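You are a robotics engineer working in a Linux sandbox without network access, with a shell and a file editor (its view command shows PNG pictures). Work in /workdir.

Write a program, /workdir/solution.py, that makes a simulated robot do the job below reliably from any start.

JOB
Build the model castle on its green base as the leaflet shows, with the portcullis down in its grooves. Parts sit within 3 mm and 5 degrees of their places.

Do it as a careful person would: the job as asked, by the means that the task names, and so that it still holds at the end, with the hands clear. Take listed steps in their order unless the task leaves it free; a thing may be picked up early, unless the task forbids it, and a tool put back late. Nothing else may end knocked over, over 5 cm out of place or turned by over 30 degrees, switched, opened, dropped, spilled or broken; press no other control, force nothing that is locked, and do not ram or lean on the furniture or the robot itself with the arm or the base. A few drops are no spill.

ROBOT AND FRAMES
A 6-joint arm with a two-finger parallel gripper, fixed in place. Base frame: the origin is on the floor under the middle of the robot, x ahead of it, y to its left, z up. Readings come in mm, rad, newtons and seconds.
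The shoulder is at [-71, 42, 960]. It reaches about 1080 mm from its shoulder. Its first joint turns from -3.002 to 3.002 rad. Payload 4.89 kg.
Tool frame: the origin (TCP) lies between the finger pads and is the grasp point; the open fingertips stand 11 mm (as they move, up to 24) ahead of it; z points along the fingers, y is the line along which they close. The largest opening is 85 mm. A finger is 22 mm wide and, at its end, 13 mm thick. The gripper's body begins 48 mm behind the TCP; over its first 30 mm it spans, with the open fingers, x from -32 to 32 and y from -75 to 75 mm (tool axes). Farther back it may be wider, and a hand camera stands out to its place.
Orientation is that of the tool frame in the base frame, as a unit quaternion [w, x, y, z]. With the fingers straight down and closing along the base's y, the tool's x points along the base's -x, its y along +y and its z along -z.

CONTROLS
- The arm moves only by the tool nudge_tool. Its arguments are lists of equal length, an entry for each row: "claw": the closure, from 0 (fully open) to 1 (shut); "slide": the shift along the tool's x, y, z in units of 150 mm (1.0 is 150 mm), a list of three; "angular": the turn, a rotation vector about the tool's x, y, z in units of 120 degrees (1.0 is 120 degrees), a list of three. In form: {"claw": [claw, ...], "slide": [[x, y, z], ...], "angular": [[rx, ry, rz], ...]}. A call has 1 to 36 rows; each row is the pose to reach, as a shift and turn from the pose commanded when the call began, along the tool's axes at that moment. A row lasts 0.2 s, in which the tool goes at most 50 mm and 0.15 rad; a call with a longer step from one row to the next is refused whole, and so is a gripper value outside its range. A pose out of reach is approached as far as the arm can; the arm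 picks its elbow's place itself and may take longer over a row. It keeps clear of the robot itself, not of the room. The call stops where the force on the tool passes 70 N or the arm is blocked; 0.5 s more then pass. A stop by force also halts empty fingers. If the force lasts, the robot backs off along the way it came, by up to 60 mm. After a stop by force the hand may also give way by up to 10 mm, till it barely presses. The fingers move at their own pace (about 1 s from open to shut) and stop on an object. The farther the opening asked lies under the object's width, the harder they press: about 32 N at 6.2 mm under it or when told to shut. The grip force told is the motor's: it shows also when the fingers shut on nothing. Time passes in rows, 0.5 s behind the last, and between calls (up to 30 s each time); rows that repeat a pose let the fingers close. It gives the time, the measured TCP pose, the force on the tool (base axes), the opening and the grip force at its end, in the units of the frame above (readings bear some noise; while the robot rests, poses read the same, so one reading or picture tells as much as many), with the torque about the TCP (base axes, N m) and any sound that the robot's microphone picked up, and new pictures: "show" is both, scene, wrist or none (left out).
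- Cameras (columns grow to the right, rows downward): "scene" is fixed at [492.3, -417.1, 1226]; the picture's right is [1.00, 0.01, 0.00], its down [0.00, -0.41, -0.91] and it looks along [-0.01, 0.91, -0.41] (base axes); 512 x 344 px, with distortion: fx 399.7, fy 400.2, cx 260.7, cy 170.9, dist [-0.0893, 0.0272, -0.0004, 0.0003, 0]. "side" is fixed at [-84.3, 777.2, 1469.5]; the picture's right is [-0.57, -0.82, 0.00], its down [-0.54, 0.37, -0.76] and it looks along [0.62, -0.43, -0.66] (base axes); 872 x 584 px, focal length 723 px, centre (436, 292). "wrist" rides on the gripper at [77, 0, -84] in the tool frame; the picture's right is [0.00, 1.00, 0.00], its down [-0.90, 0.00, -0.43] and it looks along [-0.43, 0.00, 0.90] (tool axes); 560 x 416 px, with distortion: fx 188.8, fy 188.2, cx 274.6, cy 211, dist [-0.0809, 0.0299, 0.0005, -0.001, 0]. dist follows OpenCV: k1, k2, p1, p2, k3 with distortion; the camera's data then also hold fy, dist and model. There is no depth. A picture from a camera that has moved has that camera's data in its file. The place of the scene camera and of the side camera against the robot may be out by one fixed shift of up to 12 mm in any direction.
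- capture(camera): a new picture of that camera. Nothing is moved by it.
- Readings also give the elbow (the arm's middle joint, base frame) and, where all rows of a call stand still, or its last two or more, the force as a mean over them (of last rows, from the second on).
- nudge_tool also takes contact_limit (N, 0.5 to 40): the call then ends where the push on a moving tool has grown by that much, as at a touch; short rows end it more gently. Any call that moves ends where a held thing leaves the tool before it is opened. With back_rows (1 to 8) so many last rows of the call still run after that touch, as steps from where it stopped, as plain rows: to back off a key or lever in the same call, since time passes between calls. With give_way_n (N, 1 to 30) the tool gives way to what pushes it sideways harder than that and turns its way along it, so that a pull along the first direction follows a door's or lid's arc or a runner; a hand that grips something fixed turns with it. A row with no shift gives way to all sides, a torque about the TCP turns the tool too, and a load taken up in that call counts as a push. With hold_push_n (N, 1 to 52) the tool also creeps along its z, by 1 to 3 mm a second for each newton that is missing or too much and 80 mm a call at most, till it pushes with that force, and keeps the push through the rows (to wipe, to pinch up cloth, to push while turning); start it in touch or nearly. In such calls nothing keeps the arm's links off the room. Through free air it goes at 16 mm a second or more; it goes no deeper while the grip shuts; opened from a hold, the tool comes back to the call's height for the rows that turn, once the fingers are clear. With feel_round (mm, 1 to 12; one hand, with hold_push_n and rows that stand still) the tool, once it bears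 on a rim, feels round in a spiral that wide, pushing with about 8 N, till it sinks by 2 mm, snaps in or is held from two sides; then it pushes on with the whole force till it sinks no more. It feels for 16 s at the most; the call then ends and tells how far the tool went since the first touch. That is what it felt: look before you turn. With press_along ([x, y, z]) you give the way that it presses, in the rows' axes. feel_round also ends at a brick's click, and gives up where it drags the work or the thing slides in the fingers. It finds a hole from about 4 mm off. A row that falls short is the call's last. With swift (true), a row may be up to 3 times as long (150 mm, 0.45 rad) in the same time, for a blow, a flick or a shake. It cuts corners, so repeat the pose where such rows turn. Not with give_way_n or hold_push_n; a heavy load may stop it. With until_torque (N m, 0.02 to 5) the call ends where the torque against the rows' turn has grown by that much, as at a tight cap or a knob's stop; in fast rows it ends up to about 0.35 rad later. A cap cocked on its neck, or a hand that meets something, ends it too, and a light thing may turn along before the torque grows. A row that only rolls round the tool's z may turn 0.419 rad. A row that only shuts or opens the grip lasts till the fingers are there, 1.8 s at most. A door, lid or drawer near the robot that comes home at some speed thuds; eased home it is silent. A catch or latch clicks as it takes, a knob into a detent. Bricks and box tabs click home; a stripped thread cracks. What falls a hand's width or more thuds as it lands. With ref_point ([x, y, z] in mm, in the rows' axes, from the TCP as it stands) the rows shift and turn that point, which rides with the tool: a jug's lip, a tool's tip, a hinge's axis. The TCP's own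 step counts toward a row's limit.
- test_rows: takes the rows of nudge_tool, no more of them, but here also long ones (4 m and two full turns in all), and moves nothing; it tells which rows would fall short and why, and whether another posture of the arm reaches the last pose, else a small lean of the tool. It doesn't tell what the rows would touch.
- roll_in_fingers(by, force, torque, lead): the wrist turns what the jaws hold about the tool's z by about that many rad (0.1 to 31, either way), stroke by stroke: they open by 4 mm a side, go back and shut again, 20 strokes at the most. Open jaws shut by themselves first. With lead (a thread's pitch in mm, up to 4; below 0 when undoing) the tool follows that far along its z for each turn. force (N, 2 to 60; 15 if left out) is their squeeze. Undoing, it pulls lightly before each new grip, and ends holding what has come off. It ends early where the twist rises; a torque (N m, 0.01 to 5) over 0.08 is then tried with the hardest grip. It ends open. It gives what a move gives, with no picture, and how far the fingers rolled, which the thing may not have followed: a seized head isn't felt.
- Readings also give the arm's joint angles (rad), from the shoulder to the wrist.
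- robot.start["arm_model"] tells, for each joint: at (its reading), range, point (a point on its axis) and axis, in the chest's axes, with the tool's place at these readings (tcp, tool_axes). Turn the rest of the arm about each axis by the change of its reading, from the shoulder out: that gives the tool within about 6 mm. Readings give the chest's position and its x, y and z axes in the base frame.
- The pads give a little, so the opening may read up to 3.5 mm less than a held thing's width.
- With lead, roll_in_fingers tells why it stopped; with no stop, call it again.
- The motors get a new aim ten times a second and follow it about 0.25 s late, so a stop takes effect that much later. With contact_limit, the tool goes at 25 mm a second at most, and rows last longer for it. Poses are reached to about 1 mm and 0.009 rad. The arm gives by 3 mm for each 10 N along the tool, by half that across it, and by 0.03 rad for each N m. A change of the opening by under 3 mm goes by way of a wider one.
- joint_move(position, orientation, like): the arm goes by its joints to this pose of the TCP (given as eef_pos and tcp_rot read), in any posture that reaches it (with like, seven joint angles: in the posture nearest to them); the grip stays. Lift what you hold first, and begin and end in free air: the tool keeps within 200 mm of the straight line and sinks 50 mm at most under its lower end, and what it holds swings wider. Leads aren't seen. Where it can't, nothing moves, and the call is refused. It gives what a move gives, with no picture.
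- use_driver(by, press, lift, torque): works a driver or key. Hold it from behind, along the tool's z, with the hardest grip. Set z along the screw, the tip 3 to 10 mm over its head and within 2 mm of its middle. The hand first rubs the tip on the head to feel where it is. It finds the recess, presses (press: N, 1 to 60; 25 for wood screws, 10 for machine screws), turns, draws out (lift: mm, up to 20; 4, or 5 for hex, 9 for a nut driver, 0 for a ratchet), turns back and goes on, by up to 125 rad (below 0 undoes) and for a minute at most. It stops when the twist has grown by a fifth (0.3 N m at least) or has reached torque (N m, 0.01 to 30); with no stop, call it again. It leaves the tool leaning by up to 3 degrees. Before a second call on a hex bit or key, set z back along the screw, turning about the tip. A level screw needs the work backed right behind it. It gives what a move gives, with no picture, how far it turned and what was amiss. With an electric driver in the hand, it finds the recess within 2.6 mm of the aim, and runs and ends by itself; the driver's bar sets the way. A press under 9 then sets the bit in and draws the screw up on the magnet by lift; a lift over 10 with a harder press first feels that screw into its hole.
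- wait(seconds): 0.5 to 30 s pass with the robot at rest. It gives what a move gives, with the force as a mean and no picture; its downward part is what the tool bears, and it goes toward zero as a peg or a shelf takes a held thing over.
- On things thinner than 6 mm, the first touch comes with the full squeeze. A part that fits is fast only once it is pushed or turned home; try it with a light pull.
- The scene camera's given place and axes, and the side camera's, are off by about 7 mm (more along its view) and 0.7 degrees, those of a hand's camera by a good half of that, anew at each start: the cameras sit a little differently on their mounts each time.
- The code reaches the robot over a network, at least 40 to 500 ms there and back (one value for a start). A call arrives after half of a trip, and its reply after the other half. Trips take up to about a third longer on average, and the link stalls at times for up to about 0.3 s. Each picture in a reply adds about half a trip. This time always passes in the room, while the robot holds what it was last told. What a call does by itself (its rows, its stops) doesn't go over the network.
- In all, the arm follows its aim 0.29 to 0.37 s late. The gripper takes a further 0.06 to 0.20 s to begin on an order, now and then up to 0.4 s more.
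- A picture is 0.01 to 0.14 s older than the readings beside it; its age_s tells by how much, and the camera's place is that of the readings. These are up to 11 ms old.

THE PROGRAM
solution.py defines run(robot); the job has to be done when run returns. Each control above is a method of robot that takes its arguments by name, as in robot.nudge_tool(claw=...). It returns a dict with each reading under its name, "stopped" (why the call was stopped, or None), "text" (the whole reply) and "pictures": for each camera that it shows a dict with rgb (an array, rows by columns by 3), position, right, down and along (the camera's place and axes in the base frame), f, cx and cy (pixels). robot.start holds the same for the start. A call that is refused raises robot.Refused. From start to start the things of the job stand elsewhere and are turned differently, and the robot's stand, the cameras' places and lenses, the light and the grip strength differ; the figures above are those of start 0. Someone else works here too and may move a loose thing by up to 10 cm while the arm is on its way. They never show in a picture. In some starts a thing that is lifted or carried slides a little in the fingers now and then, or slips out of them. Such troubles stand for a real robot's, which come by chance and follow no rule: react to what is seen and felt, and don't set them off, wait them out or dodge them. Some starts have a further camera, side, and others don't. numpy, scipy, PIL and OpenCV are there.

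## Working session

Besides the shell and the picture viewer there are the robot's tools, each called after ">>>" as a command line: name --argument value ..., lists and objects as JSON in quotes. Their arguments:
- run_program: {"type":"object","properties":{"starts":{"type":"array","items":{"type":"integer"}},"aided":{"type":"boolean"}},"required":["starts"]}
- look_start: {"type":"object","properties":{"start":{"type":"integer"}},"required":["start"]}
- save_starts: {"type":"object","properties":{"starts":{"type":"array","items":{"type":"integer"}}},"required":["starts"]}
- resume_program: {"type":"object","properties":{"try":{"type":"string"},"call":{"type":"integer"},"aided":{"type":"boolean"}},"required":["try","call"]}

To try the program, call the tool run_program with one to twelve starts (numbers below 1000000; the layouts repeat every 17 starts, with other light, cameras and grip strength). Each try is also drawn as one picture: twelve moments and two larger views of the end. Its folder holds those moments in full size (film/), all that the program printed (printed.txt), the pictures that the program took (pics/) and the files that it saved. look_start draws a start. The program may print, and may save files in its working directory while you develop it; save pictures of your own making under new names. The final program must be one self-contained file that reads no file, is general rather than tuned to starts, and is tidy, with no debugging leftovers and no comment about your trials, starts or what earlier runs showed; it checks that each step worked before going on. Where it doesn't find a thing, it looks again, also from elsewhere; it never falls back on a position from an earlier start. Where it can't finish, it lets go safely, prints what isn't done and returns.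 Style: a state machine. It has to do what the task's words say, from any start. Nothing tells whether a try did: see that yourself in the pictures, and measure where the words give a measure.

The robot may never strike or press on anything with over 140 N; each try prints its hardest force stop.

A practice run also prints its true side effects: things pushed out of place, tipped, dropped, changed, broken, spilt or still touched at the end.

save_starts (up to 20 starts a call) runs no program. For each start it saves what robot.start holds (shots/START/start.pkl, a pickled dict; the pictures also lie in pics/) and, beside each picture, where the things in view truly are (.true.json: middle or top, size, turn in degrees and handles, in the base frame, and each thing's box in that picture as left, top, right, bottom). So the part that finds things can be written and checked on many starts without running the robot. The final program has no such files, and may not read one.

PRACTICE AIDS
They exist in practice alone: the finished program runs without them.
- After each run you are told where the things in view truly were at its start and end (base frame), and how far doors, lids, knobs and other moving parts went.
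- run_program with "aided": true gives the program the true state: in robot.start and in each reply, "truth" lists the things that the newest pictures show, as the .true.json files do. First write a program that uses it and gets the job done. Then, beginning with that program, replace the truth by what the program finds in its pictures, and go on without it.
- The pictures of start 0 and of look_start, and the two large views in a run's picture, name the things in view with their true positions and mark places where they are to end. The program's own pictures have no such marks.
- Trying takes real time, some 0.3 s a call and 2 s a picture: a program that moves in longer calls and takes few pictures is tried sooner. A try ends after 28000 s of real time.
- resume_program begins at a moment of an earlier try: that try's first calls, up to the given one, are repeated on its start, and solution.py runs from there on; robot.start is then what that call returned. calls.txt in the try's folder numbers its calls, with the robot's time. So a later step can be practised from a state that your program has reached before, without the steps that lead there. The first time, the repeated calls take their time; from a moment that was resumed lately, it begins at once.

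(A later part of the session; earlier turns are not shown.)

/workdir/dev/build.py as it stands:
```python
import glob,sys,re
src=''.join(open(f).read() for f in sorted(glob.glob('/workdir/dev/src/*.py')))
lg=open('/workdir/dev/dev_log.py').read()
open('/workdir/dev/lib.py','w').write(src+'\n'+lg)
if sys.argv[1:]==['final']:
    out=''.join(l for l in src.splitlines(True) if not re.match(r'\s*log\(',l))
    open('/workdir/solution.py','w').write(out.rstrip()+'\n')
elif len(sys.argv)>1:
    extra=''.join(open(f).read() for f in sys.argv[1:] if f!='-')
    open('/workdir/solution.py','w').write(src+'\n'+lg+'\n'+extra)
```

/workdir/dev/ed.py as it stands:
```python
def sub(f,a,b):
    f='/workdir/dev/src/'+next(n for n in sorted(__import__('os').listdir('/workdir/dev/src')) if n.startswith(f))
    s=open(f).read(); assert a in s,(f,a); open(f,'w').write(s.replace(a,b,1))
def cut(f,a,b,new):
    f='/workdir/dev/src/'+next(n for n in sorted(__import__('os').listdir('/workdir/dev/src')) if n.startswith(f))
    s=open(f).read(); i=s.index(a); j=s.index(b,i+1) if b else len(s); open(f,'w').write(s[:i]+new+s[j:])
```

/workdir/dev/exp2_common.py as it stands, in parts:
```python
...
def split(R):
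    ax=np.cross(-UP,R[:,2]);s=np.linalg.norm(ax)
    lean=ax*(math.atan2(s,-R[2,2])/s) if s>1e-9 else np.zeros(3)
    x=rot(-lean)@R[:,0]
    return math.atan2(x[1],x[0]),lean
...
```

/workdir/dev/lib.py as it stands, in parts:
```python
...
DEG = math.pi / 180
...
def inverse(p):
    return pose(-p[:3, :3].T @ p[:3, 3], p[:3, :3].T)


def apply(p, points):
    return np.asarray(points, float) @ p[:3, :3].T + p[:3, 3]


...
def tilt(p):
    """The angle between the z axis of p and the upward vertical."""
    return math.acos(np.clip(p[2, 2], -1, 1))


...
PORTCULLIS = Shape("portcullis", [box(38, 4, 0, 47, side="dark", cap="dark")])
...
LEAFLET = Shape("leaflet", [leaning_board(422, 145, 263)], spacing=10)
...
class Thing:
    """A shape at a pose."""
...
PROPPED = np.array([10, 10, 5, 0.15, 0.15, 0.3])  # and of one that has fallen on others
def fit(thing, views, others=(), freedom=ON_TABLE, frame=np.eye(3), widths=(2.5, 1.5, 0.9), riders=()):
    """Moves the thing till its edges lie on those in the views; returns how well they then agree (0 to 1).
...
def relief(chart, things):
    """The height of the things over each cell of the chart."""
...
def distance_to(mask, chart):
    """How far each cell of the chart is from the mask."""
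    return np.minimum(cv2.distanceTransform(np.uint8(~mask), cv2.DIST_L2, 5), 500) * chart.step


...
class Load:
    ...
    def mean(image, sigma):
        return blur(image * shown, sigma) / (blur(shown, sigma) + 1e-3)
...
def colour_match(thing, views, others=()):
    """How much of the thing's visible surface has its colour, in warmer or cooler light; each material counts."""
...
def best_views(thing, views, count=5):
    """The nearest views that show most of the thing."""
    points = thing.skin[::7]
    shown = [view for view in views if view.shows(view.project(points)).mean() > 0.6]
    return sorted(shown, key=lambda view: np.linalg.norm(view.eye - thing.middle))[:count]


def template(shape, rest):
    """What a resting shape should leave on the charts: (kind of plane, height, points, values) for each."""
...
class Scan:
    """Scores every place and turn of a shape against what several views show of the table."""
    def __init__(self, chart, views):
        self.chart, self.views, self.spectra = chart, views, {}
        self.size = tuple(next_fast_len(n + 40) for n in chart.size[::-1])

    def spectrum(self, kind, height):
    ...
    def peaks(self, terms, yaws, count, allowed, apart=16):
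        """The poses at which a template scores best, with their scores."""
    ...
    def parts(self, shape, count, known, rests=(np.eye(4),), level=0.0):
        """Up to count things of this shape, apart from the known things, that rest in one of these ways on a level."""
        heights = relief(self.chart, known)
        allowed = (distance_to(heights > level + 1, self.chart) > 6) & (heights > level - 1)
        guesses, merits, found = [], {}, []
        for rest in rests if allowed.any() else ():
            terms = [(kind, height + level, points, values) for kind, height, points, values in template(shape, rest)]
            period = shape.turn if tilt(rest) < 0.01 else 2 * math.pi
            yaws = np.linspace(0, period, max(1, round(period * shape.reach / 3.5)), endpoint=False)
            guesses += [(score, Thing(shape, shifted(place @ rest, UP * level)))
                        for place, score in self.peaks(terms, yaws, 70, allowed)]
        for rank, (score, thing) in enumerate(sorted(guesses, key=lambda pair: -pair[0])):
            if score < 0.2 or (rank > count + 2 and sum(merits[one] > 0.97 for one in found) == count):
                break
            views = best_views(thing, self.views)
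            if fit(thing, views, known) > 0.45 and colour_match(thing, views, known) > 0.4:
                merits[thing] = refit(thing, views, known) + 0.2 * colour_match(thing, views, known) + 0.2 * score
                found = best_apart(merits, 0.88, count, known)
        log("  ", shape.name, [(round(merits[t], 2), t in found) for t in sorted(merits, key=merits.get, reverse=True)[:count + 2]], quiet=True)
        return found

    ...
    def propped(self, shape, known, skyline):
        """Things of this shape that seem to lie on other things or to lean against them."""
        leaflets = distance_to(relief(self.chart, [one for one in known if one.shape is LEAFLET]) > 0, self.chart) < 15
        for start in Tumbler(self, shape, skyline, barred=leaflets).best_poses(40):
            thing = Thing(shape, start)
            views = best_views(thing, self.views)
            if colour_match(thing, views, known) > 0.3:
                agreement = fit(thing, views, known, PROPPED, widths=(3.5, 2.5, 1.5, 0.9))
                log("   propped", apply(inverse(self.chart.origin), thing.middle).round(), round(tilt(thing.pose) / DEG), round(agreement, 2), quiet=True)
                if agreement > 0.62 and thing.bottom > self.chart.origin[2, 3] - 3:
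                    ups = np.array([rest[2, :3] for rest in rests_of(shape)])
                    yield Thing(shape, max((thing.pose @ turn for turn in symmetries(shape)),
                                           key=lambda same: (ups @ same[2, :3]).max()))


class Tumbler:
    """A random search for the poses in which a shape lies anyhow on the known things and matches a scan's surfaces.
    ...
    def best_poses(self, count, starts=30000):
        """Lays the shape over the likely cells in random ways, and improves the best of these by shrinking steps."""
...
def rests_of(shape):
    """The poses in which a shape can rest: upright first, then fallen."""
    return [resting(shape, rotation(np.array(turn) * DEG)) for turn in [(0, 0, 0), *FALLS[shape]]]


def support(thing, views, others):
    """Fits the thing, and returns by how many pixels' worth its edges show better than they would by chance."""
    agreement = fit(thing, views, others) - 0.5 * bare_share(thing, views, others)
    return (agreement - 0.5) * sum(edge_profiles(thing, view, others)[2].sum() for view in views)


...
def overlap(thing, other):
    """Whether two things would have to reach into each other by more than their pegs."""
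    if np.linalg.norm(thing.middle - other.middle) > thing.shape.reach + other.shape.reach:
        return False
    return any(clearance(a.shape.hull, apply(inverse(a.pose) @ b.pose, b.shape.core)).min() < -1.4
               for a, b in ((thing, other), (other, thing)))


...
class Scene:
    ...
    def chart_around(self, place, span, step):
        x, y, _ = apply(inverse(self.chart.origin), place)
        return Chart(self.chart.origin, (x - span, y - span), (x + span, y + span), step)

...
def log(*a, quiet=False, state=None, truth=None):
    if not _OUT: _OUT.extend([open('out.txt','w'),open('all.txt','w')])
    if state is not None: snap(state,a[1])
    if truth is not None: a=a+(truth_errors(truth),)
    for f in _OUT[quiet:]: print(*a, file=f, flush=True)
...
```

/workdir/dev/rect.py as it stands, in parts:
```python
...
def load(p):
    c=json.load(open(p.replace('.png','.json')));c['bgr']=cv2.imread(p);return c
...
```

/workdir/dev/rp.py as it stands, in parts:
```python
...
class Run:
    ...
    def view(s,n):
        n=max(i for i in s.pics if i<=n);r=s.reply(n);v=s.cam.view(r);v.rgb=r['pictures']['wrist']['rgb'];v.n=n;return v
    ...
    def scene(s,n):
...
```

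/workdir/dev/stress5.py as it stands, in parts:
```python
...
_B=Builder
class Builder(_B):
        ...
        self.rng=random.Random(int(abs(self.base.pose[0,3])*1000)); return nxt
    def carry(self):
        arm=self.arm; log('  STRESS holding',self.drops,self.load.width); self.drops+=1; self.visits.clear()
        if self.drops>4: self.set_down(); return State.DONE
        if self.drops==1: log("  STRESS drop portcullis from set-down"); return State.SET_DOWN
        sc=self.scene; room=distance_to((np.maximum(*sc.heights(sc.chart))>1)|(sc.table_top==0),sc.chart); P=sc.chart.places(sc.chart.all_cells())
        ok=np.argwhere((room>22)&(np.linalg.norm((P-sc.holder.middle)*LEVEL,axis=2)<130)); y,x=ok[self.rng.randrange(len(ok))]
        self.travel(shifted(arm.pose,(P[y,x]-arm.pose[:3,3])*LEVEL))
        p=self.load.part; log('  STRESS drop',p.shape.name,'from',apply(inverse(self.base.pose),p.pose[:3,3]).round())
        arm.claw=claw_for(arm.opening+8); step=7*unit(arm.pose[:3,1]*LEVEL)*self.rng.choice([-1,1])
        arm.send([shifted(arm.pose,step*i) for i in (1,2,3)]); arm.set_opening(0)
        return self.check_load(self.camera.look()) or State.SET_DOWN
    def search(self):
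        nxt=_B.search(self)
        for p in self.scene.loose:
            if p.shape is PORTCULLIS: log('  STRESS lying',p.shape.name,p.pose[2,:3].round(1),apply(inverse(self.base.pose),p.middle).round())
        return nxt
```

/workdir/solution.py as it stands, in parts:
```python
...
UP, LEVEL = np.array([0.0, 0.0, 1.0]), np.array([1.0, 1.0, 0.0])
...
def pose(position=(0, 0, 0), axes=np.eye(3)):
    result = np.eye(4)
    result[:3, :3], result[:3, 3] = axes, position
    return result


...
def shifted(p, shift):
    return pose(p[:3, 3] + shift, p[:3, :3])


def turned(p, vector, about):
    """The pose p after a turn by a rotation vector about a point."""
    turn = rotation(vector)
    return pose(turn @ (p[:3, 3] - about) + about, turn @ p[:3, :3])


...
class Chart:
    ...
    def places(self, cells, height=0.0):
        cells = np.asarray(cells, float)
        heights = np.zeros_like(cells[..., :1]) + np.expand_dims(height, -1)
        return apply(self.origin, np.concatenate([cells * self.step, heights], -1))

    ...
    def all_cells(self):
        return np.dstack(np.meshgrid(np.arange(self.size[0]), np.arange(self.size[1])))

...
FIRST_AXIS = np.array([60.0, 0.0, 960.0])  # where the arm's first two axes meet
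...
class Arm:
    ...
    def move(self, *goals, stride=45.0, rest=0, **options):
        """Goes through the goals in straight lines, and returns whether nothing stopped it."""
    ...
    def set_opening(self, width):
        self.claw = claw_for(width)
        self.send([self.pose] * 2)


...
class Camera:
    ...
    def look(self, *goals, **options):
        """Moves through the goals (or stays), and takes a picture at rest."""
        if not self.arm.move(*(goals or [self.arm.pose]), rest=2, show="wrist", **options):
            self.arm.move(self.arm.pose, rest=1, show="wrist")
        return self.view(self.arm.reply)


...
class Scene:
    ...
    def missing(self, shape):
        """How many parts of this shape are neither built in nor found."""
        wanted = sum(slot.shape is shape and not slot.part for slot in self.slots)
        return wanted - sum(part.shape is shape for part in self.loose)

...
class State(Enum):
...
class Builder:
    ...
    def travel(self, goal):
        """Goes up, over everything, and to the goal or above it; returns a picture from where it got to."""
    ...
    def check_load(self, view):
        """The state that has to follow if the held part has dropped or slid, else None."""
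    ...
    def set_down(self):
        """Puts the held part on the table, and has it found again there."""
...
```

View /workdir/v/a.png

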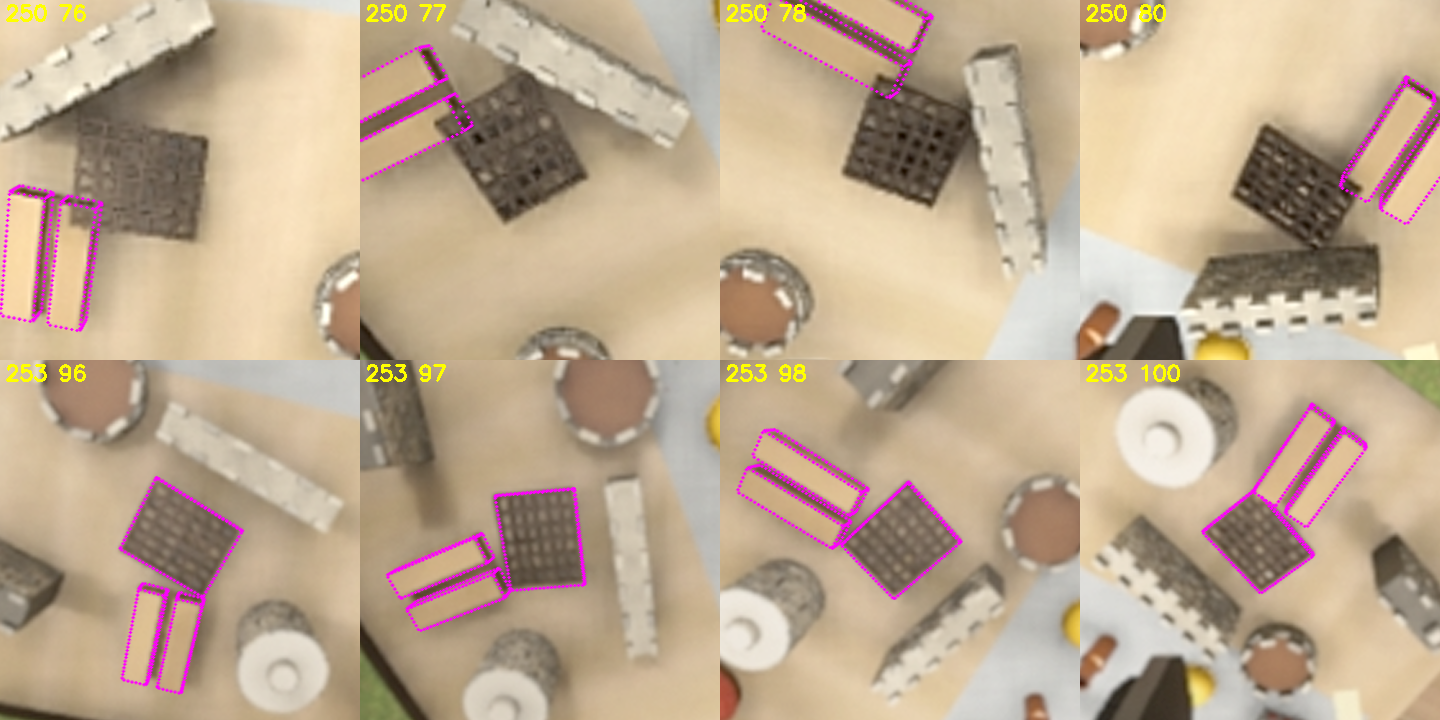

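```bash
cd /workdir/dev; cat > t97.py <<'E'
from rp import *
R=Run('029_start250'); i=[k for k,x in enumerate(R.snaps) if x['n']==72 and x['state']=='SEARCH'][0]; x=R.snaps[i]; R.snap=lambda n:x
S=R.scene(72); V=[R.view(k) for k in R.pics if 72<k<=80]; mid=np.mean([v.tool[:3,3] for v in V],0); mid[2]=S.table; chart=S.chart_around(mid,220,2)
scan=Scan(chart,V); known=S.things; B=inverse(S.base.pose)
sky=np.maximum(*S.heights(chart)); 
leaflets = distance_to(relief(chart, [one for one in known if one.shape is LEAFLET]) > 0, chart) < 15
T=Tumbler(scan,PORTCULLIS,sky,leaflets)
for p in T.best_poses(40):
    t=Thing(PORTCULLIS,p); m=apply(B,t.middle)
    if np.hypot(m[0]+218,m[1])<45:
        v=best_views(t,V); c=colour_match(t,v,known); a=fit(t,v,known,PROPPED,widths=(3.5,2.5,1.5,.9)); print(m.round(),round(tilt(p)/DEG),'col',round(c,2),'->',apply(B,t.middle).round(),round(tilt(t.pose)/DEG),round(a,2),round(support(Thing(t.shape,t.pose),v,known)))
    else: print('far',m.round(),end='; ')
print()
heights = relief(chart, known); allowed=(distance_to(heights>1,chart)>6)
rest=rests_of(PORTCULLIS)[1]
for place,score in scan.peaks(template(PORTCULLIS,rest),np.linspace(0,2*math.pi,50),10,allowed):
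    t=Thing(PORTCULLIS,place@rest); v=best_views(t,V); m=apply(B,t.middle).round(); a=fit(t,v,known); c=colour_match(t,v,known); b=fit(t,v,known,PROPPED,widths=(3.5,2.5,1.5,.9))
    print(m,round(score,2),round(a,2),round(c,2),'propped',round(b,2),apply(B,t.middle).round(),round(tilt(t.pose)/DEG),round(support(t,v,known)))
E
python3 t97.py
```

```text
far [-455.  -82.   17.]; far [-447.  -82.   16.]; far [-450.  -82.   16.]; far [-445.  -79.   16.]; far [-442.  -80.   16.]; far [-450.  -84.   15.]; far [-445.  -79.   16.]; far [-445.  -82.   16.]; far [-447.  -80.   15.]; far [-461.  -79.   18.]; far [-446.  -81.   15.]; far [-443.  -81.   16.]; far [-443.  -80.   15.]; far [-441.  -79.   15.]; far [-443.  -81.   14.]; far [-436.  -71.   13.]; far [-438.  -71.   15.]; far [-438.  -74.   14.]; far [-436.  -72.   14.]; far [-438.  -74.   15.]; [-217.    3.    7.] 86 col 0.95 -> [-221.   -3.    3.] 68 0.76 199
[-219.    4.    7.] 87 col 0.95 -> [-221.   -2.    3.] 69 0.75 199
[-219.    5.    7.] 94 col 0.95 -> [-221.   -2.    3.] 111 0.74 199
[-218.    4.    7.] 92 col 0.95 -> [-221.   -3.    3.] 111 0.74 199
[-218.    2.    7.] 84 col 0.94 -> [-221.   -3.    3.] 68 0.77 197
[-218.    5.    6.] 84 col 0.94 -> [-221.   -2.    3.] 69 0.74 199
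[-218.    4.    7.] 87 col 0.94 -> [-221.   -3.    3.] 68 0.76 199
[-217.    3.    7.] 96 col 0.95 -> [-221.   -3.    3.] 112 0.76 199
[-216.    5.    6.] 86 col 0.94 -> [-221.   -2.    3.] 69 0.75 200
[-218.    5.    7.] 84 col 0.95 -> [-221.   -2.    3.] 69 0.74 199
far [-66. 238.  11.]; far [-436.  -51.   12.]; far [-440.  -47.   17.]; far [-435.  -48.   12.]; far [-436.  -52.   12.]; far [-436.  -44.   12.]; far [-434.  -48.   12.]; far [-67. 225.  11.]; far [-435.  -48.   12.]; far [-436.  -47.   13.]; 
[-263.   82.    2.] 0.29 0.38 0.94 propped 0.38 [-264.   84.   -2.] 89 -427
[-263.   62.    2.] 0.28 0.35 0.95 propped 0.32 [-264.   62.   -0.] 90 -508
[-217.   -6.    2.] 0.27 0.79 0.93 propped 0.89 [-219.   -7.    9.] 77 348
[-263.  110.    2.] 0.26 0.36 0.93 propped 0.32 [-264.  113.   -1.] 100 -486
[-259.   40.    2.] 0.21 0.45 0.94 propped 0.4 [-260.   36.    3.] 99 -377
[-283. -114.    2.] 0.21 0.53 0.6 propped 0.54 [-284. -115.   -0.] 85 -187
[-389.  -68.    2.] 0.21 0.68 0.06 propped 0.65 [-389.  -70.   11.] 94 98
[-319.  -68.    2.] 0.19 0.44 0.05 propped 0.54 [-329.  -73.    0.] 59 -98
[-323.  -18.    2.] 0.19 0.36 0.01 propped 0.4 [-321.  -21.   -4.] 99 -319
[-329.    0.    2.] 0.17 0.36 0.01 propped 0.39 [-344.   -2.   -0.] 74 -256
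```

```bash
cd /workdir/dev; cat t82.py | head -30; python3 - <<'E'
from ed import *
sub('55','''        self.chart, self.views, self.spectra = chart, views, {}
''','''        self.chart, self.views, self.spectra = chart, views, {}
        self.near_misses = []  # things that fitted fairly well as they rest, but were not taken
''')
sub('55','''        log("  ", shape.name, [(round(merits[t], 2), t in found)''','''        self.near_misses += [thing for thing in merits if thing not in found]
        log("  ", shape.name, [(round(merits[t], 2), t in found)''')
sub('55','''        for start in Tumbler(self, shape, skyline, barred=leaflets).best_poses(40):''','''        starts = [thing.pose for thing in self.near_misses if thing.shape is shape][:12]
        for start in starts + Tumbler(self, shape, skyline, barred=leaflets).best_poses(40):''')
E
python3 build.py; (timeout 400 python3 t66.py 029:250:72 029:250:80 028:242:745 028:242:814 | cut -c1-260) & (timeout 400 python3 t82.py 2>&1 | cut -c1-200 > /tmp/t82.txt); wait; cat /tmp/t82.txt
```

```text
from t74 import *
import random
rng=random.Random(1); L=[]
for d in sorted(glob.glob('/workdir/runs/024_start*')):
    calls,snaps=pickle.load(open(d+'/calls.pkl','rb'))
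    for i,x in enumerate(snaps[:-1]):
        if x['state']=='SEARCH' and sum('wrist' in c[2]['pictures'] for c in calls[x['n']+1:snaps[i+1]['n']+1])<8: L.append((d.split('/')[-1],x['n'],i))
print(len(L))
for name,n,i in rng.sample(L,16):
    R=Run(name); x=R.snaps[i+1]; end=x['n']; R.snap=lambda n:x
    S=R.scene(n); V=[R.view(k) for k in R.pics if n<k<=end]; mid=np.mean([v.tool[:3,3] for v in V],0); mid[2]=S.table; scan=Scan(S.chart_around(mid,220,2),V)
    sky=np.maximum(*S.heights(scan.chart)); out=[]
    for shape in rng.sample(FINDING_ORDER,4):
        F=sorted([(round(support(t,best_views(t,V),S.things)),round(fit(t,best_views(t,V),S.things),2),apply(inverse(S.base.pose),t.middle).round().astype(int).tolist()) for t in scan.propped(shape,S.things,sky) if not any(overlap(t,o) for o in S.things)],reverse=True)
        out.append((shape.name,F[:1]))
    print(name,n,sum(bool(s.part) for s in S.slots),out,flush=True)
== 029_start250 72 5 sought keep
  holder 0.18 [4.9 7.1 0.9] 15.7
  confirm portcullis [(93, -446, -69, 11, 51), (94, -447, -69, 10, 51), (92, -461, -78, 15, 34), (93, -462, -78, 14, 34), (96, -460, -78, 16, 34), (0, -58, -207, 24, 25), (0, -58, -207, 24, 25), (0, -58, -207, 24, 25), (90, -434, -157, 2, 20)]
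   missing ['portcullis'] 56 s
== 029_start250 80 20 sought None
  holder 0.19 [7.5 3.5 0.4] 11.1
  confirm portcullis [(90, -480, 24, 19, 47), (90, -480, 24, 19, 47), (90, -480, 24, 19, 47), (87, -494, 25, 18, 45), (90, 405, -54, 19, 36), (90, 405, -54, 19, 36), (0, 397, -53, 24, 34), (0, 397, -53, 24, 34), (0, 397, -53, 24, 34)]
   missing ['portcullis'] 127 s
== 028_start242 745 20 sought None
  confirm short drum [(118, 55, 316, 21, 75)]
   missing ['short drum'] 82 s
== 028_start242 814 20 sought None
  confirm short drum [(117, 67, 316, 20, 112), (117, 55, 316, 20, 104), (117, 12, -83, 40, 88), (118, 85, 316, 20, 66)]
   -> short drum [ 12. -83.  40.] tilt 117 truth off [ 68. -36.   7.] tilt 0
   missing [] 80 s
20
024_start119 129 3 [('battlement', [(27, 0.57, [9, -31, 41])]), ('long wall', []), ('cone roof', [(21, 0.61, [2, -31, 38])]), ('keep roof', [(48, 0.64, [14, -35, 43])])]
024_start123 457 11 [('keep', []), ('tall drum', []), ('long wall', []), ('short drum', [])]
024_start115 271 8 [('portcullis', [(31, 0.7, [31, -46, 42])]), ('cone roof', []), ('gate pier', [(72, 0.73, [46, -33, 51])]), ('long wall', [])]
024_start120 75 0 [('gate pier', [(22, 0.66, [-133, -66, 39])]), ('lintel', []), ('cone roof', []), ('battlement', [])]
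024_start119 75 1 [('gate pier', [(41, 0.62, [13, -26, 49])]), ('tall drum', [(46, 0.69, [47, -17, 46])]), ('battlement', [(38, 0.65, [29, -8, 57])]), ('cone roof', [])]
024_start120 54 0 [('lintel', [(35, 0.62, [-133, -53, 60])]), ('tall drum', []), ('keep roof', []), ('long wall', [])]
024_start121 273 9 [('lintel', []), ('tall drum', []), ('portcullis', [(54, 0.59, [180, 74, 15])]), ('gate pier', [])]
```

```bash
cd /workdir/dev; cat > t98.py <<'E'
exec(open('t97.py').read().split("sky=")[0])
f=scan.parts(PORTCULLIS,2,known,rests_of(PORTCULLIS),0)
print('found',[(apply(B,t.middle).round(),round(tilt(t.pose)/DEG)) for t in f])
for t in scan.near_misses:
    u=Thing(t.shape,t.pose); v=best_views(u,V); a=fit(u,v,known,PROPPED,widths=(3.5,2.5,1.5,.9)); s=support(u,v,known)
    print(apply(B,t.middle).round(),round(tilt(t.pose)/DEG),'->',round(a,2),apply(B,u.middle).round(),round(tilt(u.pose)/DEG),round(u.bottom-S.table,1),round(s),[o.shape.name for o in known if overlap(u,o)])
E
python3 t98.py
```

```text
found [(array([ -60., -206.,   24.]), 0), (array([-438., -153.,   19.]), 90)]
[-425. -118.   19.] 90 -> 0.76 [-432. -118.   15.] 89 -4.3 -19 []
[-335. -116.   19.] 90 -> 0.64 [-333. -114.   23.] 99 0.3 -42 []
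[-368. -116.   19.] 90 -> 0.72 [-336. -117.   21.] 89 1.3 30 []
[-434.  -87.   24.] 0 -> 0.7 [-442.  -88.   24.] 23 -5.3 48 []
[-336. -117.   19.] 90 -> 0.64 [-333. -114.   23.] 99 0.2 -43 []
[-438. -210.   19.] 90 -> 0.59 [-438. -211.   18.] 74 -7.0 36 []
[-418. -116.   24.] 0 -> 0.74 [-425. -117.   20.] 9 -5.7 37 []
[-286.  192.   19.] 90 -> 0.69 [-296.  210.    0.] 86 -20.6 27 ['tall drum']
[-329. -115.   24.] 0 -> 0.54 [-325. -118.   17.] 16 -7.8 -38 []
[-436. -153.   19.] 90 -> 0.62 [-438. -155.   16.] 77 -8.0 29 []
[-312. -151.   24.] 0 -> 0.56 [-314. -147.   37.] 17 10.8 79 []
[-397. -116.   24.] 0 -> 0.57 [-352. -114.   24.] 10 -1.7 -12 []
[-314. -155.   19.] 90 -> 0.58 [-315. -152.   32.] 82 10.3 89 []
[-439. -187.   19.] 90 -> 0.59 [-441. -187.   17.] 85 -4.2 29 []
[-251. -221.   19.] 90 -> 0.61 [-251. -228.    6.] 82 -16.3 49 []
[-250. -227.   24.] 0 -> 0.57 [-250. -250.    9.] 5 -16.0 15 []
[-360. -196.   19.] 90 -> 0.56 [-356. -184.   17.] 92 -2.3 7 []
[-314. -222.   24.] 0 -> 0.55 [-322. -230.   15.] 14 -12.2 12 []
[-285.  196.   24.] 0 -> 0.65 [-294.  204.   11.] 21 -17.4 27 []
[-317. -207.   19.] 90 -> 0.47 [-311. -196.   31.] 86 10.4 -21 []
[ -57. -219.   19.] 90 -> 0.71 [ -58. -204.   26.] 81 3.8 43 []
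[-285. -211.   19.] 90 -> 0.53 [-282. -206.   32.] 93 11.6 -59 []
[-331. -202.   19.] 90 -> 0.59 [-320. -188.   28.] 94 8.9 36 []
[-353. -224.   24.] 0 -> 0.53 [-348. -210.   33.] 9 6.9 -10 []
[-285. -215.   24.] 0 -> 0.47 [-281. -201.   29.] 10 2.9 -4 []
[-176. -195.   24.] 0 -> 0.54 [-176. -189.   36.] 7 10.5 -15 []
[-437. -204.   24.] 0 -> 0.58 [-439. -205.   22.] 11 -4.8 27 []
[-163. -218.   19.] 90 -> 0.53 [-163. -217.   28.] 78 4.4 15 []
[-284.  152.   19.] 90 -> 0.52 [-279.  162.   33.] 107 8.2 45 ['tall drum']
[-282.  150.   24.] 0 -> 0.64 [-280.  149.   26.] 4 1.6 75 ['tall drum']
[-312. -151.   24.] 0 -> 0.56 [-314. -147.   37.] 17 10.7 78 []
[-429. -117.   19.] 90 -> 0.75 [-437. -118.   15.] 87 -5.2 -4 []
[-352. -152.   19.] 90 -> 0.62 [-360. -156.    8.] 107 -16.2 43 []
[-354. -191.   24.] 0 -> 0.46 [-351. -177.   29.] 13 2.8 -22 []
[-327. -192.   24.] 0 -> 0.51 [-321. -185.   23.] 19 -1.1 -10 []
[-162. -218.   24.] 0 -> 0.56 [-165. -213.   29.] 25 0.6 32 []
[-359. -178.   19.] 90 -> 0.59 [-355. -172.   21.] 74 -3.6 24 []
[-354. -171.   24.] 0 -> 0.54 [-354. -172.   21.] 9 -2.8 5 []
[-177. -193.   19.] 90 -> 0.53 [-177. -193.   33.] 84 11.5 -35 []
[-314. -153.   19.] 90 -> 0.57 [-315. -152.   32.] 98 9.9 54 []
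[-243. -187.   24.] 0 -> 0.47 [-243. -189.   21.] 8 -4.7 -48 []
[-354. -146.   24.] 0 -> 0.59 [-353. -148.   25.] 12 -1.7 25 []
[-352. -152.   19.] 90 -> 0.62 [-361. -156.    8.] 107 -16.4 43 []
[-285.  196.   24.] 0 -> 0.66 [-292.  202.   11.] 21 -17.4 24 []
[-283. -205.   24.] 0 -> 0.51 [-283. -217.   27.] 4 2.6 -107 []
[-200. -136.   19.] 90 -> 0.52 [-200. -132.   21.] 93 0.4 -45 []
[-435.  -90.   19.] 90 -> 0.77 [-450.  -91.   23.] 114 -3.9 82 []
[ -60. -206.   24.] 0 -> 0.68 [ -58. -206.   23.] 2 -1.1 44 []
[-429. -146.   24.] 0 -> 0.57 [-434. -150.   21.] 12 -5.1 17 []
[-437. -193.   24.] 0 -> 0.58 [-437. -188.   21.] 9 -4.1 20 []
[-144. -207.   24.] 0 -> 0.53 [-144. -206.   17.] 9 -6.8 9 []
[-327. -167.   24.] 0 -> 0.49 [-329. -168.   18.] 13 -7.4 -31 []
[-108. -215.   24.] 0 -> 0.6 [-108. -227.   19.] 12 -7.4 52 []
[-219.   -7.    2.] 90 -> 0.89 [-219.   -7.    9.] 103 -0.7 348 []
[-284. -114.    2.] 90 -> 0.54 [-284. -115.   -0.] 85 -5.2 -187 []
[-259.   35.    2.] 90 -> 0.4 [-260.   36.    3.] 81 -4.1 -377 []
```

```bash
cd /workdir/dev; python3 - <<'E'
from ed import *
sub('55','''        self.near_misses = []  # things that fitted fairly well as they rest, but were not taken
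''','''        self.clashing = []  # good fits that reach into a known thing, and so may be propped on it
''')
sub('55','''        self.near_misses += [thing for thing in merits if thing not in found]
''','''        self.clashing += [thing for thing in merits if merits[thing] > 0.88 and any(overlap(thing, k) for k in known)]
''')
sub('55','''self.near_misses if thing.shape is shape][:12]''','''self.clashing if thing.shape is shape]''')
s=open('stress5.py').read()
s=s[:s.index('    def carry')]+'''    def carry(self):
        arm=self.arm; log('  STRESS holding',self.drops,self.load.width); self.drops+=1; self.visits.clear()
        if self.drops>2: self.set_down(); return State.DONE
        sc=self.scene; room=distance_to((np.maximum(*sc.heights(sc.chart))>1)|(sc.table_top==0),sc.chart); P=sc.chart.places(sc.chart.all_cells())
        room*=np.linalg.norm((P-FIRST_AXIS)*LEVEL,axis=2)<640
        ok=np.argwhere(room>room.max()-6); y,x=ok[self.rng.randrange(len(ok))]
        goal=turned(shifted(arm.pose,(P[y,x]-arm.pose[:3,3])*LEVEL),UP*self.rng.uniform(-.7,.7),P[y,x])
        self.travel(goal); arm.move(turned(arm.pose,arm.pose[:3,0]*0.3,arm.pose[:3,3]))
        p=self.load.part; log('  STRESS drop',p.shape.name,'from',apply(inverse(self.base.pose),p.pose[:3,3]).round())
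        arm.set_opening(40); arm.set_opening(0)
        return self.check_load(self.camera.look()) or State.SET_DOWN
    def search(self):
        if self.visits[State.SEARCH,self.slot]>5 or (not self.sought and self.scene.missing(PORTCULLIS)): return State.DONE
        nxt=_B.search(self)
        for p in self.scene.loose:
            if p.shape is PORTCULLIS: log('  STRESS lying',p.shape.name,p.pose[2,:3].round(1),apply(inverse(self.base.pose),p.middle).round())
        return nxt
    def report(self): print('harness ended',self.trouble)
'''
open('stress6.py','w').write(s)
E
python3 build.py; timeout 400 python3 t66.py 029:250:72 | cut -c1-260;  python3 build.py stress6.py; python3 -m py_compile ../solution.py && echo ok
```

```text
== 029_start250 72 5 sought keep
  holder 0.18 [4.9 7.1 0.9] 15.7
  confirm portcullis [(103, -219, -7, 9, 296), (93, -446, -69, 11, 51), (94, -447, -69, 10, 51), (92, -461, -78, 15, 34), (93, -462, -78, 14, 34), (96, -460, -78, 16, 34), (0, -58, -207, 24, 25), (0, -58, -207, 24, 25), (0, -58, -207, 24, 25)]
   -> portcullis [-219.   -7.    9.] tilt 103 
   missing [] 46 s
ok
```

>>> run_program --starts '[254,255,256]' --aided true

```text
start 254: the program ran to its end; ended at 582 s after 167 calls; force stops 0; side effects: none; picture: runs/030_start254/film.png
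truly, at the start (base frame, mm): castle base middle [473.0, 493.0, 752.0], turned -47.0 degrees; tall tower drum middle [250.0, 616.0, 768.0], turned 53.0 degrees; tall tower drum middle [403.0, 796.0, 768.0], turned 114.0 degrees; tall tower drum middle [738.0, 563.0, 768.0], turned 14.0 degrees; tall tower drum middle [849.0, 492.0, 768.0], turned -63.0 degrees; short tower drum middle [536.0, 792.0, 757.0], turned -150.0 degrees; red cone roof middle [407.0, 664.0, 761.0], turned 147.0 degrees; round battlement middle [468.0, 731.0, 749.0], turned -115.0 degrees; short castle wall middle [370.0, 708.0, 761.0], turned -146.0 degrees; gate pier middle [314.0, 576.0, 767.0], turned 148.0 degrees; short tower drum middle [781.0, 394.0, 757.0], turned 9.0 degrees; red cone roof middle [702.0, 426.0, 761.0], turned 83.0 degrees; round battlement middle [593.0, 249.0, 749.0], turned -13.0 degrees; short castle wall middle [676.0, 313.0, 761.0], turned 33.0 degrees; gate pier middle [549.0, 330.0, 767.0], turned 68.0 degrees; long castle wall middle [594.0, 695.0, 761.0], turned 117.0 degrees
truly, at the end (base frame, mm): castle base middle [473.0, 493.0, 752.0], turned -47.0 degrees; tall tower drum middle [250.0, 616.0, 768.0], turned 53.0 degrees; tall tower drum middle [403.0, 796.0, 768.0], turned 114.0 degrees; tall tower drum middle [738.0, 563.0, 768.0], turned 14.0 degrees; tall tower drum middle [849.0, 492.0, 768.0], turned -63.0 degrees; short tower drum middle [536.0, 792.0, 757.0], turned -150.0 degrees; red cone roof middle [407.0, 664.0, 761.0], turned 147.0 degrees; round battlement middle [468.0, 731.0, 749.0], turned -115.0 degrees; short castle wall middle [370.0, 708.0, 761.0], turned -146.0 degrees; gate pier middle [314.0, 576.0, 767.0], turned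 148.0 degrees; short tower drum middle [781.0, 394.0, 757.0], turned 9.0 degrees; red cone roof middle [702.0, 426.0, 761.0], turned 83.0 degrees; round battlement middle [593.0, 249.0, 749.0], turned -13.0 degrees; short castle wall middle [676.0, 313.0, 761.0], turned 33.0 degrees; gate pier middle [549.0, 330.0, 767.0], turned 68.0 degrees; long castle wall middle [594.0, 695.0, 761.0], turned 117.0 degrees
148 s: the portcullis has slipped out of the fingers.
401 s: the portcullis has slid in the fingers.
573 s: the portcullis has slid in the fingers.
harness ended None

start 255: the program ran to its end; ended at 951 s after 233 calls; force stops 0; side effects: none; picture: runs/030_start255/film.png
truly, at the start (base frame, mm): castle base middle [484.0, 357.0, 752.0], turned -45.0 degrees; tall tower drum middle [426.0, 617.0, 768.0], turned 33.0 degrees; tall tower drum middle [485.0, 646.0, 768.0], turned 38.0 degrees; tall tower drum middle [748.0, 376.0, 768.0], turned -28.0 degrees; tall tower drum middle [865.0, 380.0, 768.0], turned -141.0 degrees; short tower drum middle [393.0, 702.0, 757.0], turned 90.0 degrees; red cone roof middle [427.0, 527.0, 761.0], turned 54.0 degrees; round battlement middle [258.0, 478.0, 749.0], turned 45.0 degrees; short castle wall middle [361.0, 564.0, 761.0], turned -163.0 degrees; gate pier middle [510.0, 573.0, 767.0], turned 31.0 degrees; short tower drum middle [740.0, 274.0, 757.0], turned -39.0 degrees; red cone roof middle [681.0, 330.0, 761.0], turned -146.0 degrees; round battlement middle [565.0, 198.0, 749.0], turned -162.0 degrees; short castle wall middle [693.0, 190.0, 761.0], turned 54.0 degrees; gate pier middle [662.0, 240.0, 767.0], turned -34.0 degrees; long castle wall middle [600.0, 588.0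, 761.0], turned 138.0 degrees
truly, at the end (base frame, mm): castle base middle [484.0, 357.0, 752.0], turned -45.0 degrees; tall tower drum middle [426.0, 617.0, 768.0], turned 33.0 degrees; tall tower drum middle [485.0, 646.0, 768.0], turned 38.0 degrees; tall tower drum middle [748.0, 376.0, 768.0], turned -28.0 degrees; tall tower drum middle [865.0, 380.0, 768.0], turned -141.0 degrees; short tower drum middle [393.0, 702.0, 757.0], turned 90.0 degrees; red cone roof middle [455.0, 541.0, 761.0], turned -51.0 degrees; round battlement middle [258.0, 478.0, 749.0], turned 45.0 degrees; short castle wall middle [323.0, 539.0, 761.0], turned -118.0 degrees; gate pier middle [510.0, 573.0, 767.0], turned 31.0 degrees; short tower drum middle [740.0, 274.0, 757.0], turned -39.0 degrees; red cone roof middle [681.0, 330.0, 761.0], turned -146.0 degrees; round battlement middle [565.0, 198.0, 749.0], turned -162.0 degrees; short castle wall middle [693.0, 190.0, 761.0], turned 54.0 degrees; gate pier middle [662.0, 240.0, 767.0], turned -34.0 degrees; long castle wall middle [600.0, 588.0, 761.0], turned 138.0 degrees
152 s: the portcullis has slipped out of the fingers.
174 s: the portcullis cannot be gripped where it seems to be.
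575 s: the portcullis has slipped out of the fingers.
596 s: the portcullis cannot be gripped where it seems to be.
792 s: the portcullis was not caught right by the fingers.
866 s: the portcullis was not caught right by the fingers.
harness ended None

start 256: the program ran to its end; ended at 869 s after 206 calls; force stops 0; side effects: none; picture: runs/030_start256/film.png
truly, at the start (base frame, mm): castle base middle [478.0, 425.0, 752.0], turned -45.0 degrees; tall tower drum middle [364.0, 682.0, 768.0], turned -68.0 degrees; tall tower drum middle [429.0, 605.0, 768.0], turned 176.0 degrees; tall tower drum middle [605.0, 321.0, 768.0], turned 144.0 degrees; tall tower drum middle [553.0, 266.0, 768.0], turned 173.0 degrees; short tower drum middle [466.0, 682.0, 757.0], turned 21.0 degrees; red cone roof middle [299.0, 495.0, 761.0], turned 107.0 degrees; round battlement middle [265.0, 586.0, 749.0], turned -99.0 degrees; short castle wall middle [334.0, 826.0, 761.0], turned 130.0 degrees; gate pier middle [509.0, 799.0, 767.0], turned -115.0 degrees; short tower drum middle [758.0, 385.0, 757.0], turned 38.0 degrees; red cone roof middle [714.0, 513.0, 761.0], turned -44.0 degrees; round battlement middle [599.0, 185.0, 749.0], turned -54.0 degrees; short castle wall middle [677.0, 257.0, 761.0], turned 36.0 degrees; gate pier middle [693.0, 418.0, 767.0], turned 43.0 degrees; long castle wall middle [587.0, 678.0, 761.0], turned -53.0 degrees
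truly, at the end (base frame, mm): castle base middle [478.0, 425.0, 752.0], turned -45.0 degrees; tall tower drum middle [364.0, 682.0, 768.0], turned -68.0 degrees; tall tower drum middle [429.0, 605.0, 768.0], turned 176.0 degrees; tall tower drum middle [605.0, 321.0, 768.0], turned 144.0 degrees; tall tower drum middle [553.0, 266.0, 768.0], turned 173.0 degrees; short tower drum middle [466.0, 682.0, 757.0], turned 21.0 degrees; red cone roof middle [299.0, 495.0, 761.0], turned 107.0 degrees; round battlement middle [265.0, 586.0, 749.0], turned -99.0 degrees; short castle wall middle [334.0, 826.0, 761.0], turned 130.0 degrees; gate pier middle [509.0, 799.0, 767.0], turned -115.0 degrees; short tower drum middle [758.0, 385.0, 757.0], turned 38.0 degrees; red cone roof middle [714.0, 513.0, 761.0], turned -44.0 degrees; round battlement middle [599.0, 185.0, 749.0], turned -54.0 degrees; short castle wall middle [677.0, 257.0, 761.0], turned 36.0 degrees; gate pier middle [693.0, 418.0, 767.0], turned 43.0 degrees; long castle wall middle [587.0, 678.0, 761.0], turned -53.0 degrees
172 s: the portcullis has slipped out of the fingers.
588 s: the portcullis has slipped out of the fingers.
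778 s: the portcullis has slid in the fingers.
harness ended None
```

```bash
cd /workdir/dev; for s in 254 255 256; do echo == $s; awk '/STRESS drop/{n++} n>=1' ../runs/030_start$s/out.txt | grep "STRESS\|errand\|closed\|set down\|SLID\|clearing" | cut -c1-130; done
```

```text
== 254
  STRESS drop portcullis from [144.   8.  39.]
  STRESS lying portcullis [0. 1. 0.] [154.  19.   2.]
  errand [136.  33.   2.] cost 44.5 open 53 lean 0 NOTE detour
  closed 38.3 38.0 [-0.4 -0.2 -0.1] [ 0.6  0.6 -0.3]
  set down at [176.  44.  25.] 8.2
  set down True [-0.6  0.1 -0.2]
  STRESS lying portcullis [0. 1. 0.] [177.  44.   2.]
  errand [153.  41.   2.] cost 43.7 open 69 lean 0 NOTE detour
  closed 46.8 47.0 [-0.4  0.1 -0. ] [-0.5  0.2  0.5]
  set down at [176.  44.  24.] 8.4
  set down True [ 0.2 -0.2  0.1]
  STRESS lying portcullis [0. 1. 0.] [176.  44.   2.]
  errand [195.  58.   2.] cost 40.3 open 53 lean 38 NOTE detour
  closed 38.3 38.0 [-0.5 -0.   0.2] [0.3 0.8 0.3]
  set down at [210.  53.  39.] 5.7
  SLID 0.89 [ 0.3 -0.4 -0.7] [ 0.1  6.1 -0.4] 37.4 like 0.01 0.07
  set down True [-1.  -0.8 -0.3]
  STRESS lying portcullis [0. 1. 0.] [205.  59.   2.]
  errand [221.  42.   2.] cost 44.5 open 60 lean 0 NOTE detour
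  closed 38.7 38.0 [-0.2 -0.2  0. ] [0.2 0.6 0.1]
  set down at [176.  44.  25.] 7.8
  set down True [ 0.6  0.4 -0.5]
  STRESS lying portcullis [0. 1. 0.] [176.  43.   2.]
  errand [156.  56.   2.] cost 32.3 open 53 lean 38 NOTE detour
  closed 38.2 38.0 [-0.3  0.  -0.6] [ 0.2 -0.3 -0.6]
  set down at [211.  56.  40.] 5.7
  SLID 0.89 [ 0.7 -0.2 -0.1] [0.  4.2 0.3] 37.6 like -0.06 0.09
  set down True [-0.7  0.1 -0.1]
== 255
  STRESS drop portcullis from [-189.   22.   28.]
  STRESS lying portcullis [0. 1. 0.] [-188.   37.    2.]
  STRESS lying portcullis [0. 1. 0.] [-188.   37.    2.]
  NOTE clearing cone roof
  closed 43.4 44 [-0.2 -0.3 -1.3] [0.  0.3 2.6]
  set down at [-160.  102.   26.] 6.1
  set down True [-0.5  1.  -0.3]
  STRESS lying portcullis [0. 1. 0.] [-186.   39.    2.]
  errand [-169.   24.    2.] cost 46.3 open 53 lean 0 NOTE detour
  closed 38.3 38.0 [ 0.5 -0.1  0.1] [0.2 0.  0.5]
  set down at [-184.   42.   25.] 13.4
  set down True [-0.4 -0.4 -0. ]
  STRESS lying portcullis [0. 1. 0.] [-184.   41.    2.]
  errand [-197.   61.    2.] cost 28.5 open 60 lean 38 NOTE detour
  closed 38.4 38.0 [-0.2  0.3 -0.2] [ 0.8 -0.2  0.6]
  set down at [-181.   19.   40.] 5.3
  set down True [ 0.2 -0.2  0.1]
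  STRESS lying portcullis [0. 0. 1.] [-184.   42.   24.]
  errand [-184.   42.    0.] cost 8.2 open 26 lean 0 
  closed 4.4 4 [0.  0.2 0.5] [-0.1 -0.2 -0.4]
  STRESS holding 1 4.4
  STRESS drop portcullis from [-180.   40.   28.]
  STRESS lying portcullis [0. 1. 0.] [-188.   56.    2.]
  STRESS lying portcullis [0. 1. 0.] [-188.   57.    2.]
  NOTE clearing short wall
  closed 14.0 14 [-0.3  0.3  0.7] [ 0.2 -1.  -0.1]
  set down at [-242.   14.   40.] 5.1
  set down True [-0.3 -0.6 -0. ]
  STRESS lying portcullis [0. 1. 0.] [-188.   56.    2.]
  errand [-174.   37.    2.] cost 44.8 open 69 lean 0 NOTE detour
  closed 17.3 47.0 [ -0.8   1.5 -11.9] [ -1.8 -10.3  25.3]
  STRESS lying portcullis [0. 1. 0.] [-195.   67.    2.]
  errand [-209.   86.    2.] cost 57.2 open 56 lean 0 NOTE detour
  closed 0.0 47.0 [-0.7 -0.5 -5.6] [-0.4 -2.4 11.1]
  STRESS lying portcullis [0. 1. 0.] [-203.   79.    2.]
  NOTE clearing cone roof
  closed 42.9 44 [-0.1 -0.3 -1.6] [-0.3 -0.1  0.2]
  set down at [-150.  109.   26.] 5.7
  set down True [-0.7 -0.9  0.1]
== 256
  STRESS drop portcullis from [216. -17.  68.]
  STRESS lying portcullis [0. 1. 0.] [209. -10.   2.]
  errand [210.  13.   2.] cost 47.5 open 56 lean 0 NOTE detour
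  closed 46.7 47.0 [ 0.1  0.  -0.6] [-0.3 -0.2  0.1]
  set down at [-248.   33.   24.] 14.9
  set down True [-0.5 -0.1 -0.9]
  STRESS lying portcullis [0. 1. 0.] [-247.   34.    2.]
  errand [-227.   22.    2.] cost 45.4 open 60 lean 0 NOTE detour
  closed 38.5 38.0 [-0.2 -0.4 -0.6] [ 1.4 -0.1  0. ]
  set down at [  4. 138.  25.] 11.5
  set down True [-0.5 -0.4 -0.2]
  STRESS lying portcullis [0. 1. 0.] [  5. 139.   2.]
  errand [ 28. 144.   2.] cost 39.7 open 53 lean 38 NOTE detour
  closed 38.2 38.0 [0.1 0.1 0.4] [ 1.1 -0.4  0.2]
  set down at [-244.   12.   40.] 6.0
  set down True [ 0.4 -0.7 -0.2]
  STRESS lying portcullis [0. 0. 1.] [-249.   34.   24.]
  errand [-249.   34.    0.] cost 9.0 open 26 lean 0 
  closed 4.6 4 [-0.   0.2 -0.7] [0.  0.  1.1]
  STRESS holding 1 4.6
  STRESS drop portcullis from [212. -22.  67.]
  STRESS lying portcullis [0. 1. 0.] [209.  66.   2.]
  errand [201.  88.   2.] cost 45.0 open 69 lean 0 NOTE detour
  closed 46.6 47.0 [ 0.1  0.6 -0.2] [-0.6  0.3  0.8]
  set down at [246. 111.  24.] 11.2
  set down True [-0.3 -0.5 -0.8]
  STRESS lying portcullis [0. 1. 0.] [246. 111.   2.]
  errand [224. 103.   2.] cost 30.5 open 53 lean 45 NOTE detour
  closed 38.3 38.0 [ 0.1 -0.6 -0.3] [-0.8  0.   0.2]
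  set down at [254.  90.  46.] 4.8
  SLID 0.88 [-0.8 -0.8  2.5] [ 0.2 -1.  -0.5] 35.5 like -0.09 0.10
  set down True [-0.3  0.5  0.6]
  STRESS lying portcullis [0. 0. 1.] [248. 107.  24.]
  errand [248. 107.   0.] cost 9.2 open 26 lean 0 
  closed 4.3 4 [ 0.  -0.6 -0.2] [-1.1 -0.2  0.2]
  STRESS holding 2 4.3
  set down at [248. 107.  49.] 4.7
  set down True [ 0.3 -0.1 -0. ]
```

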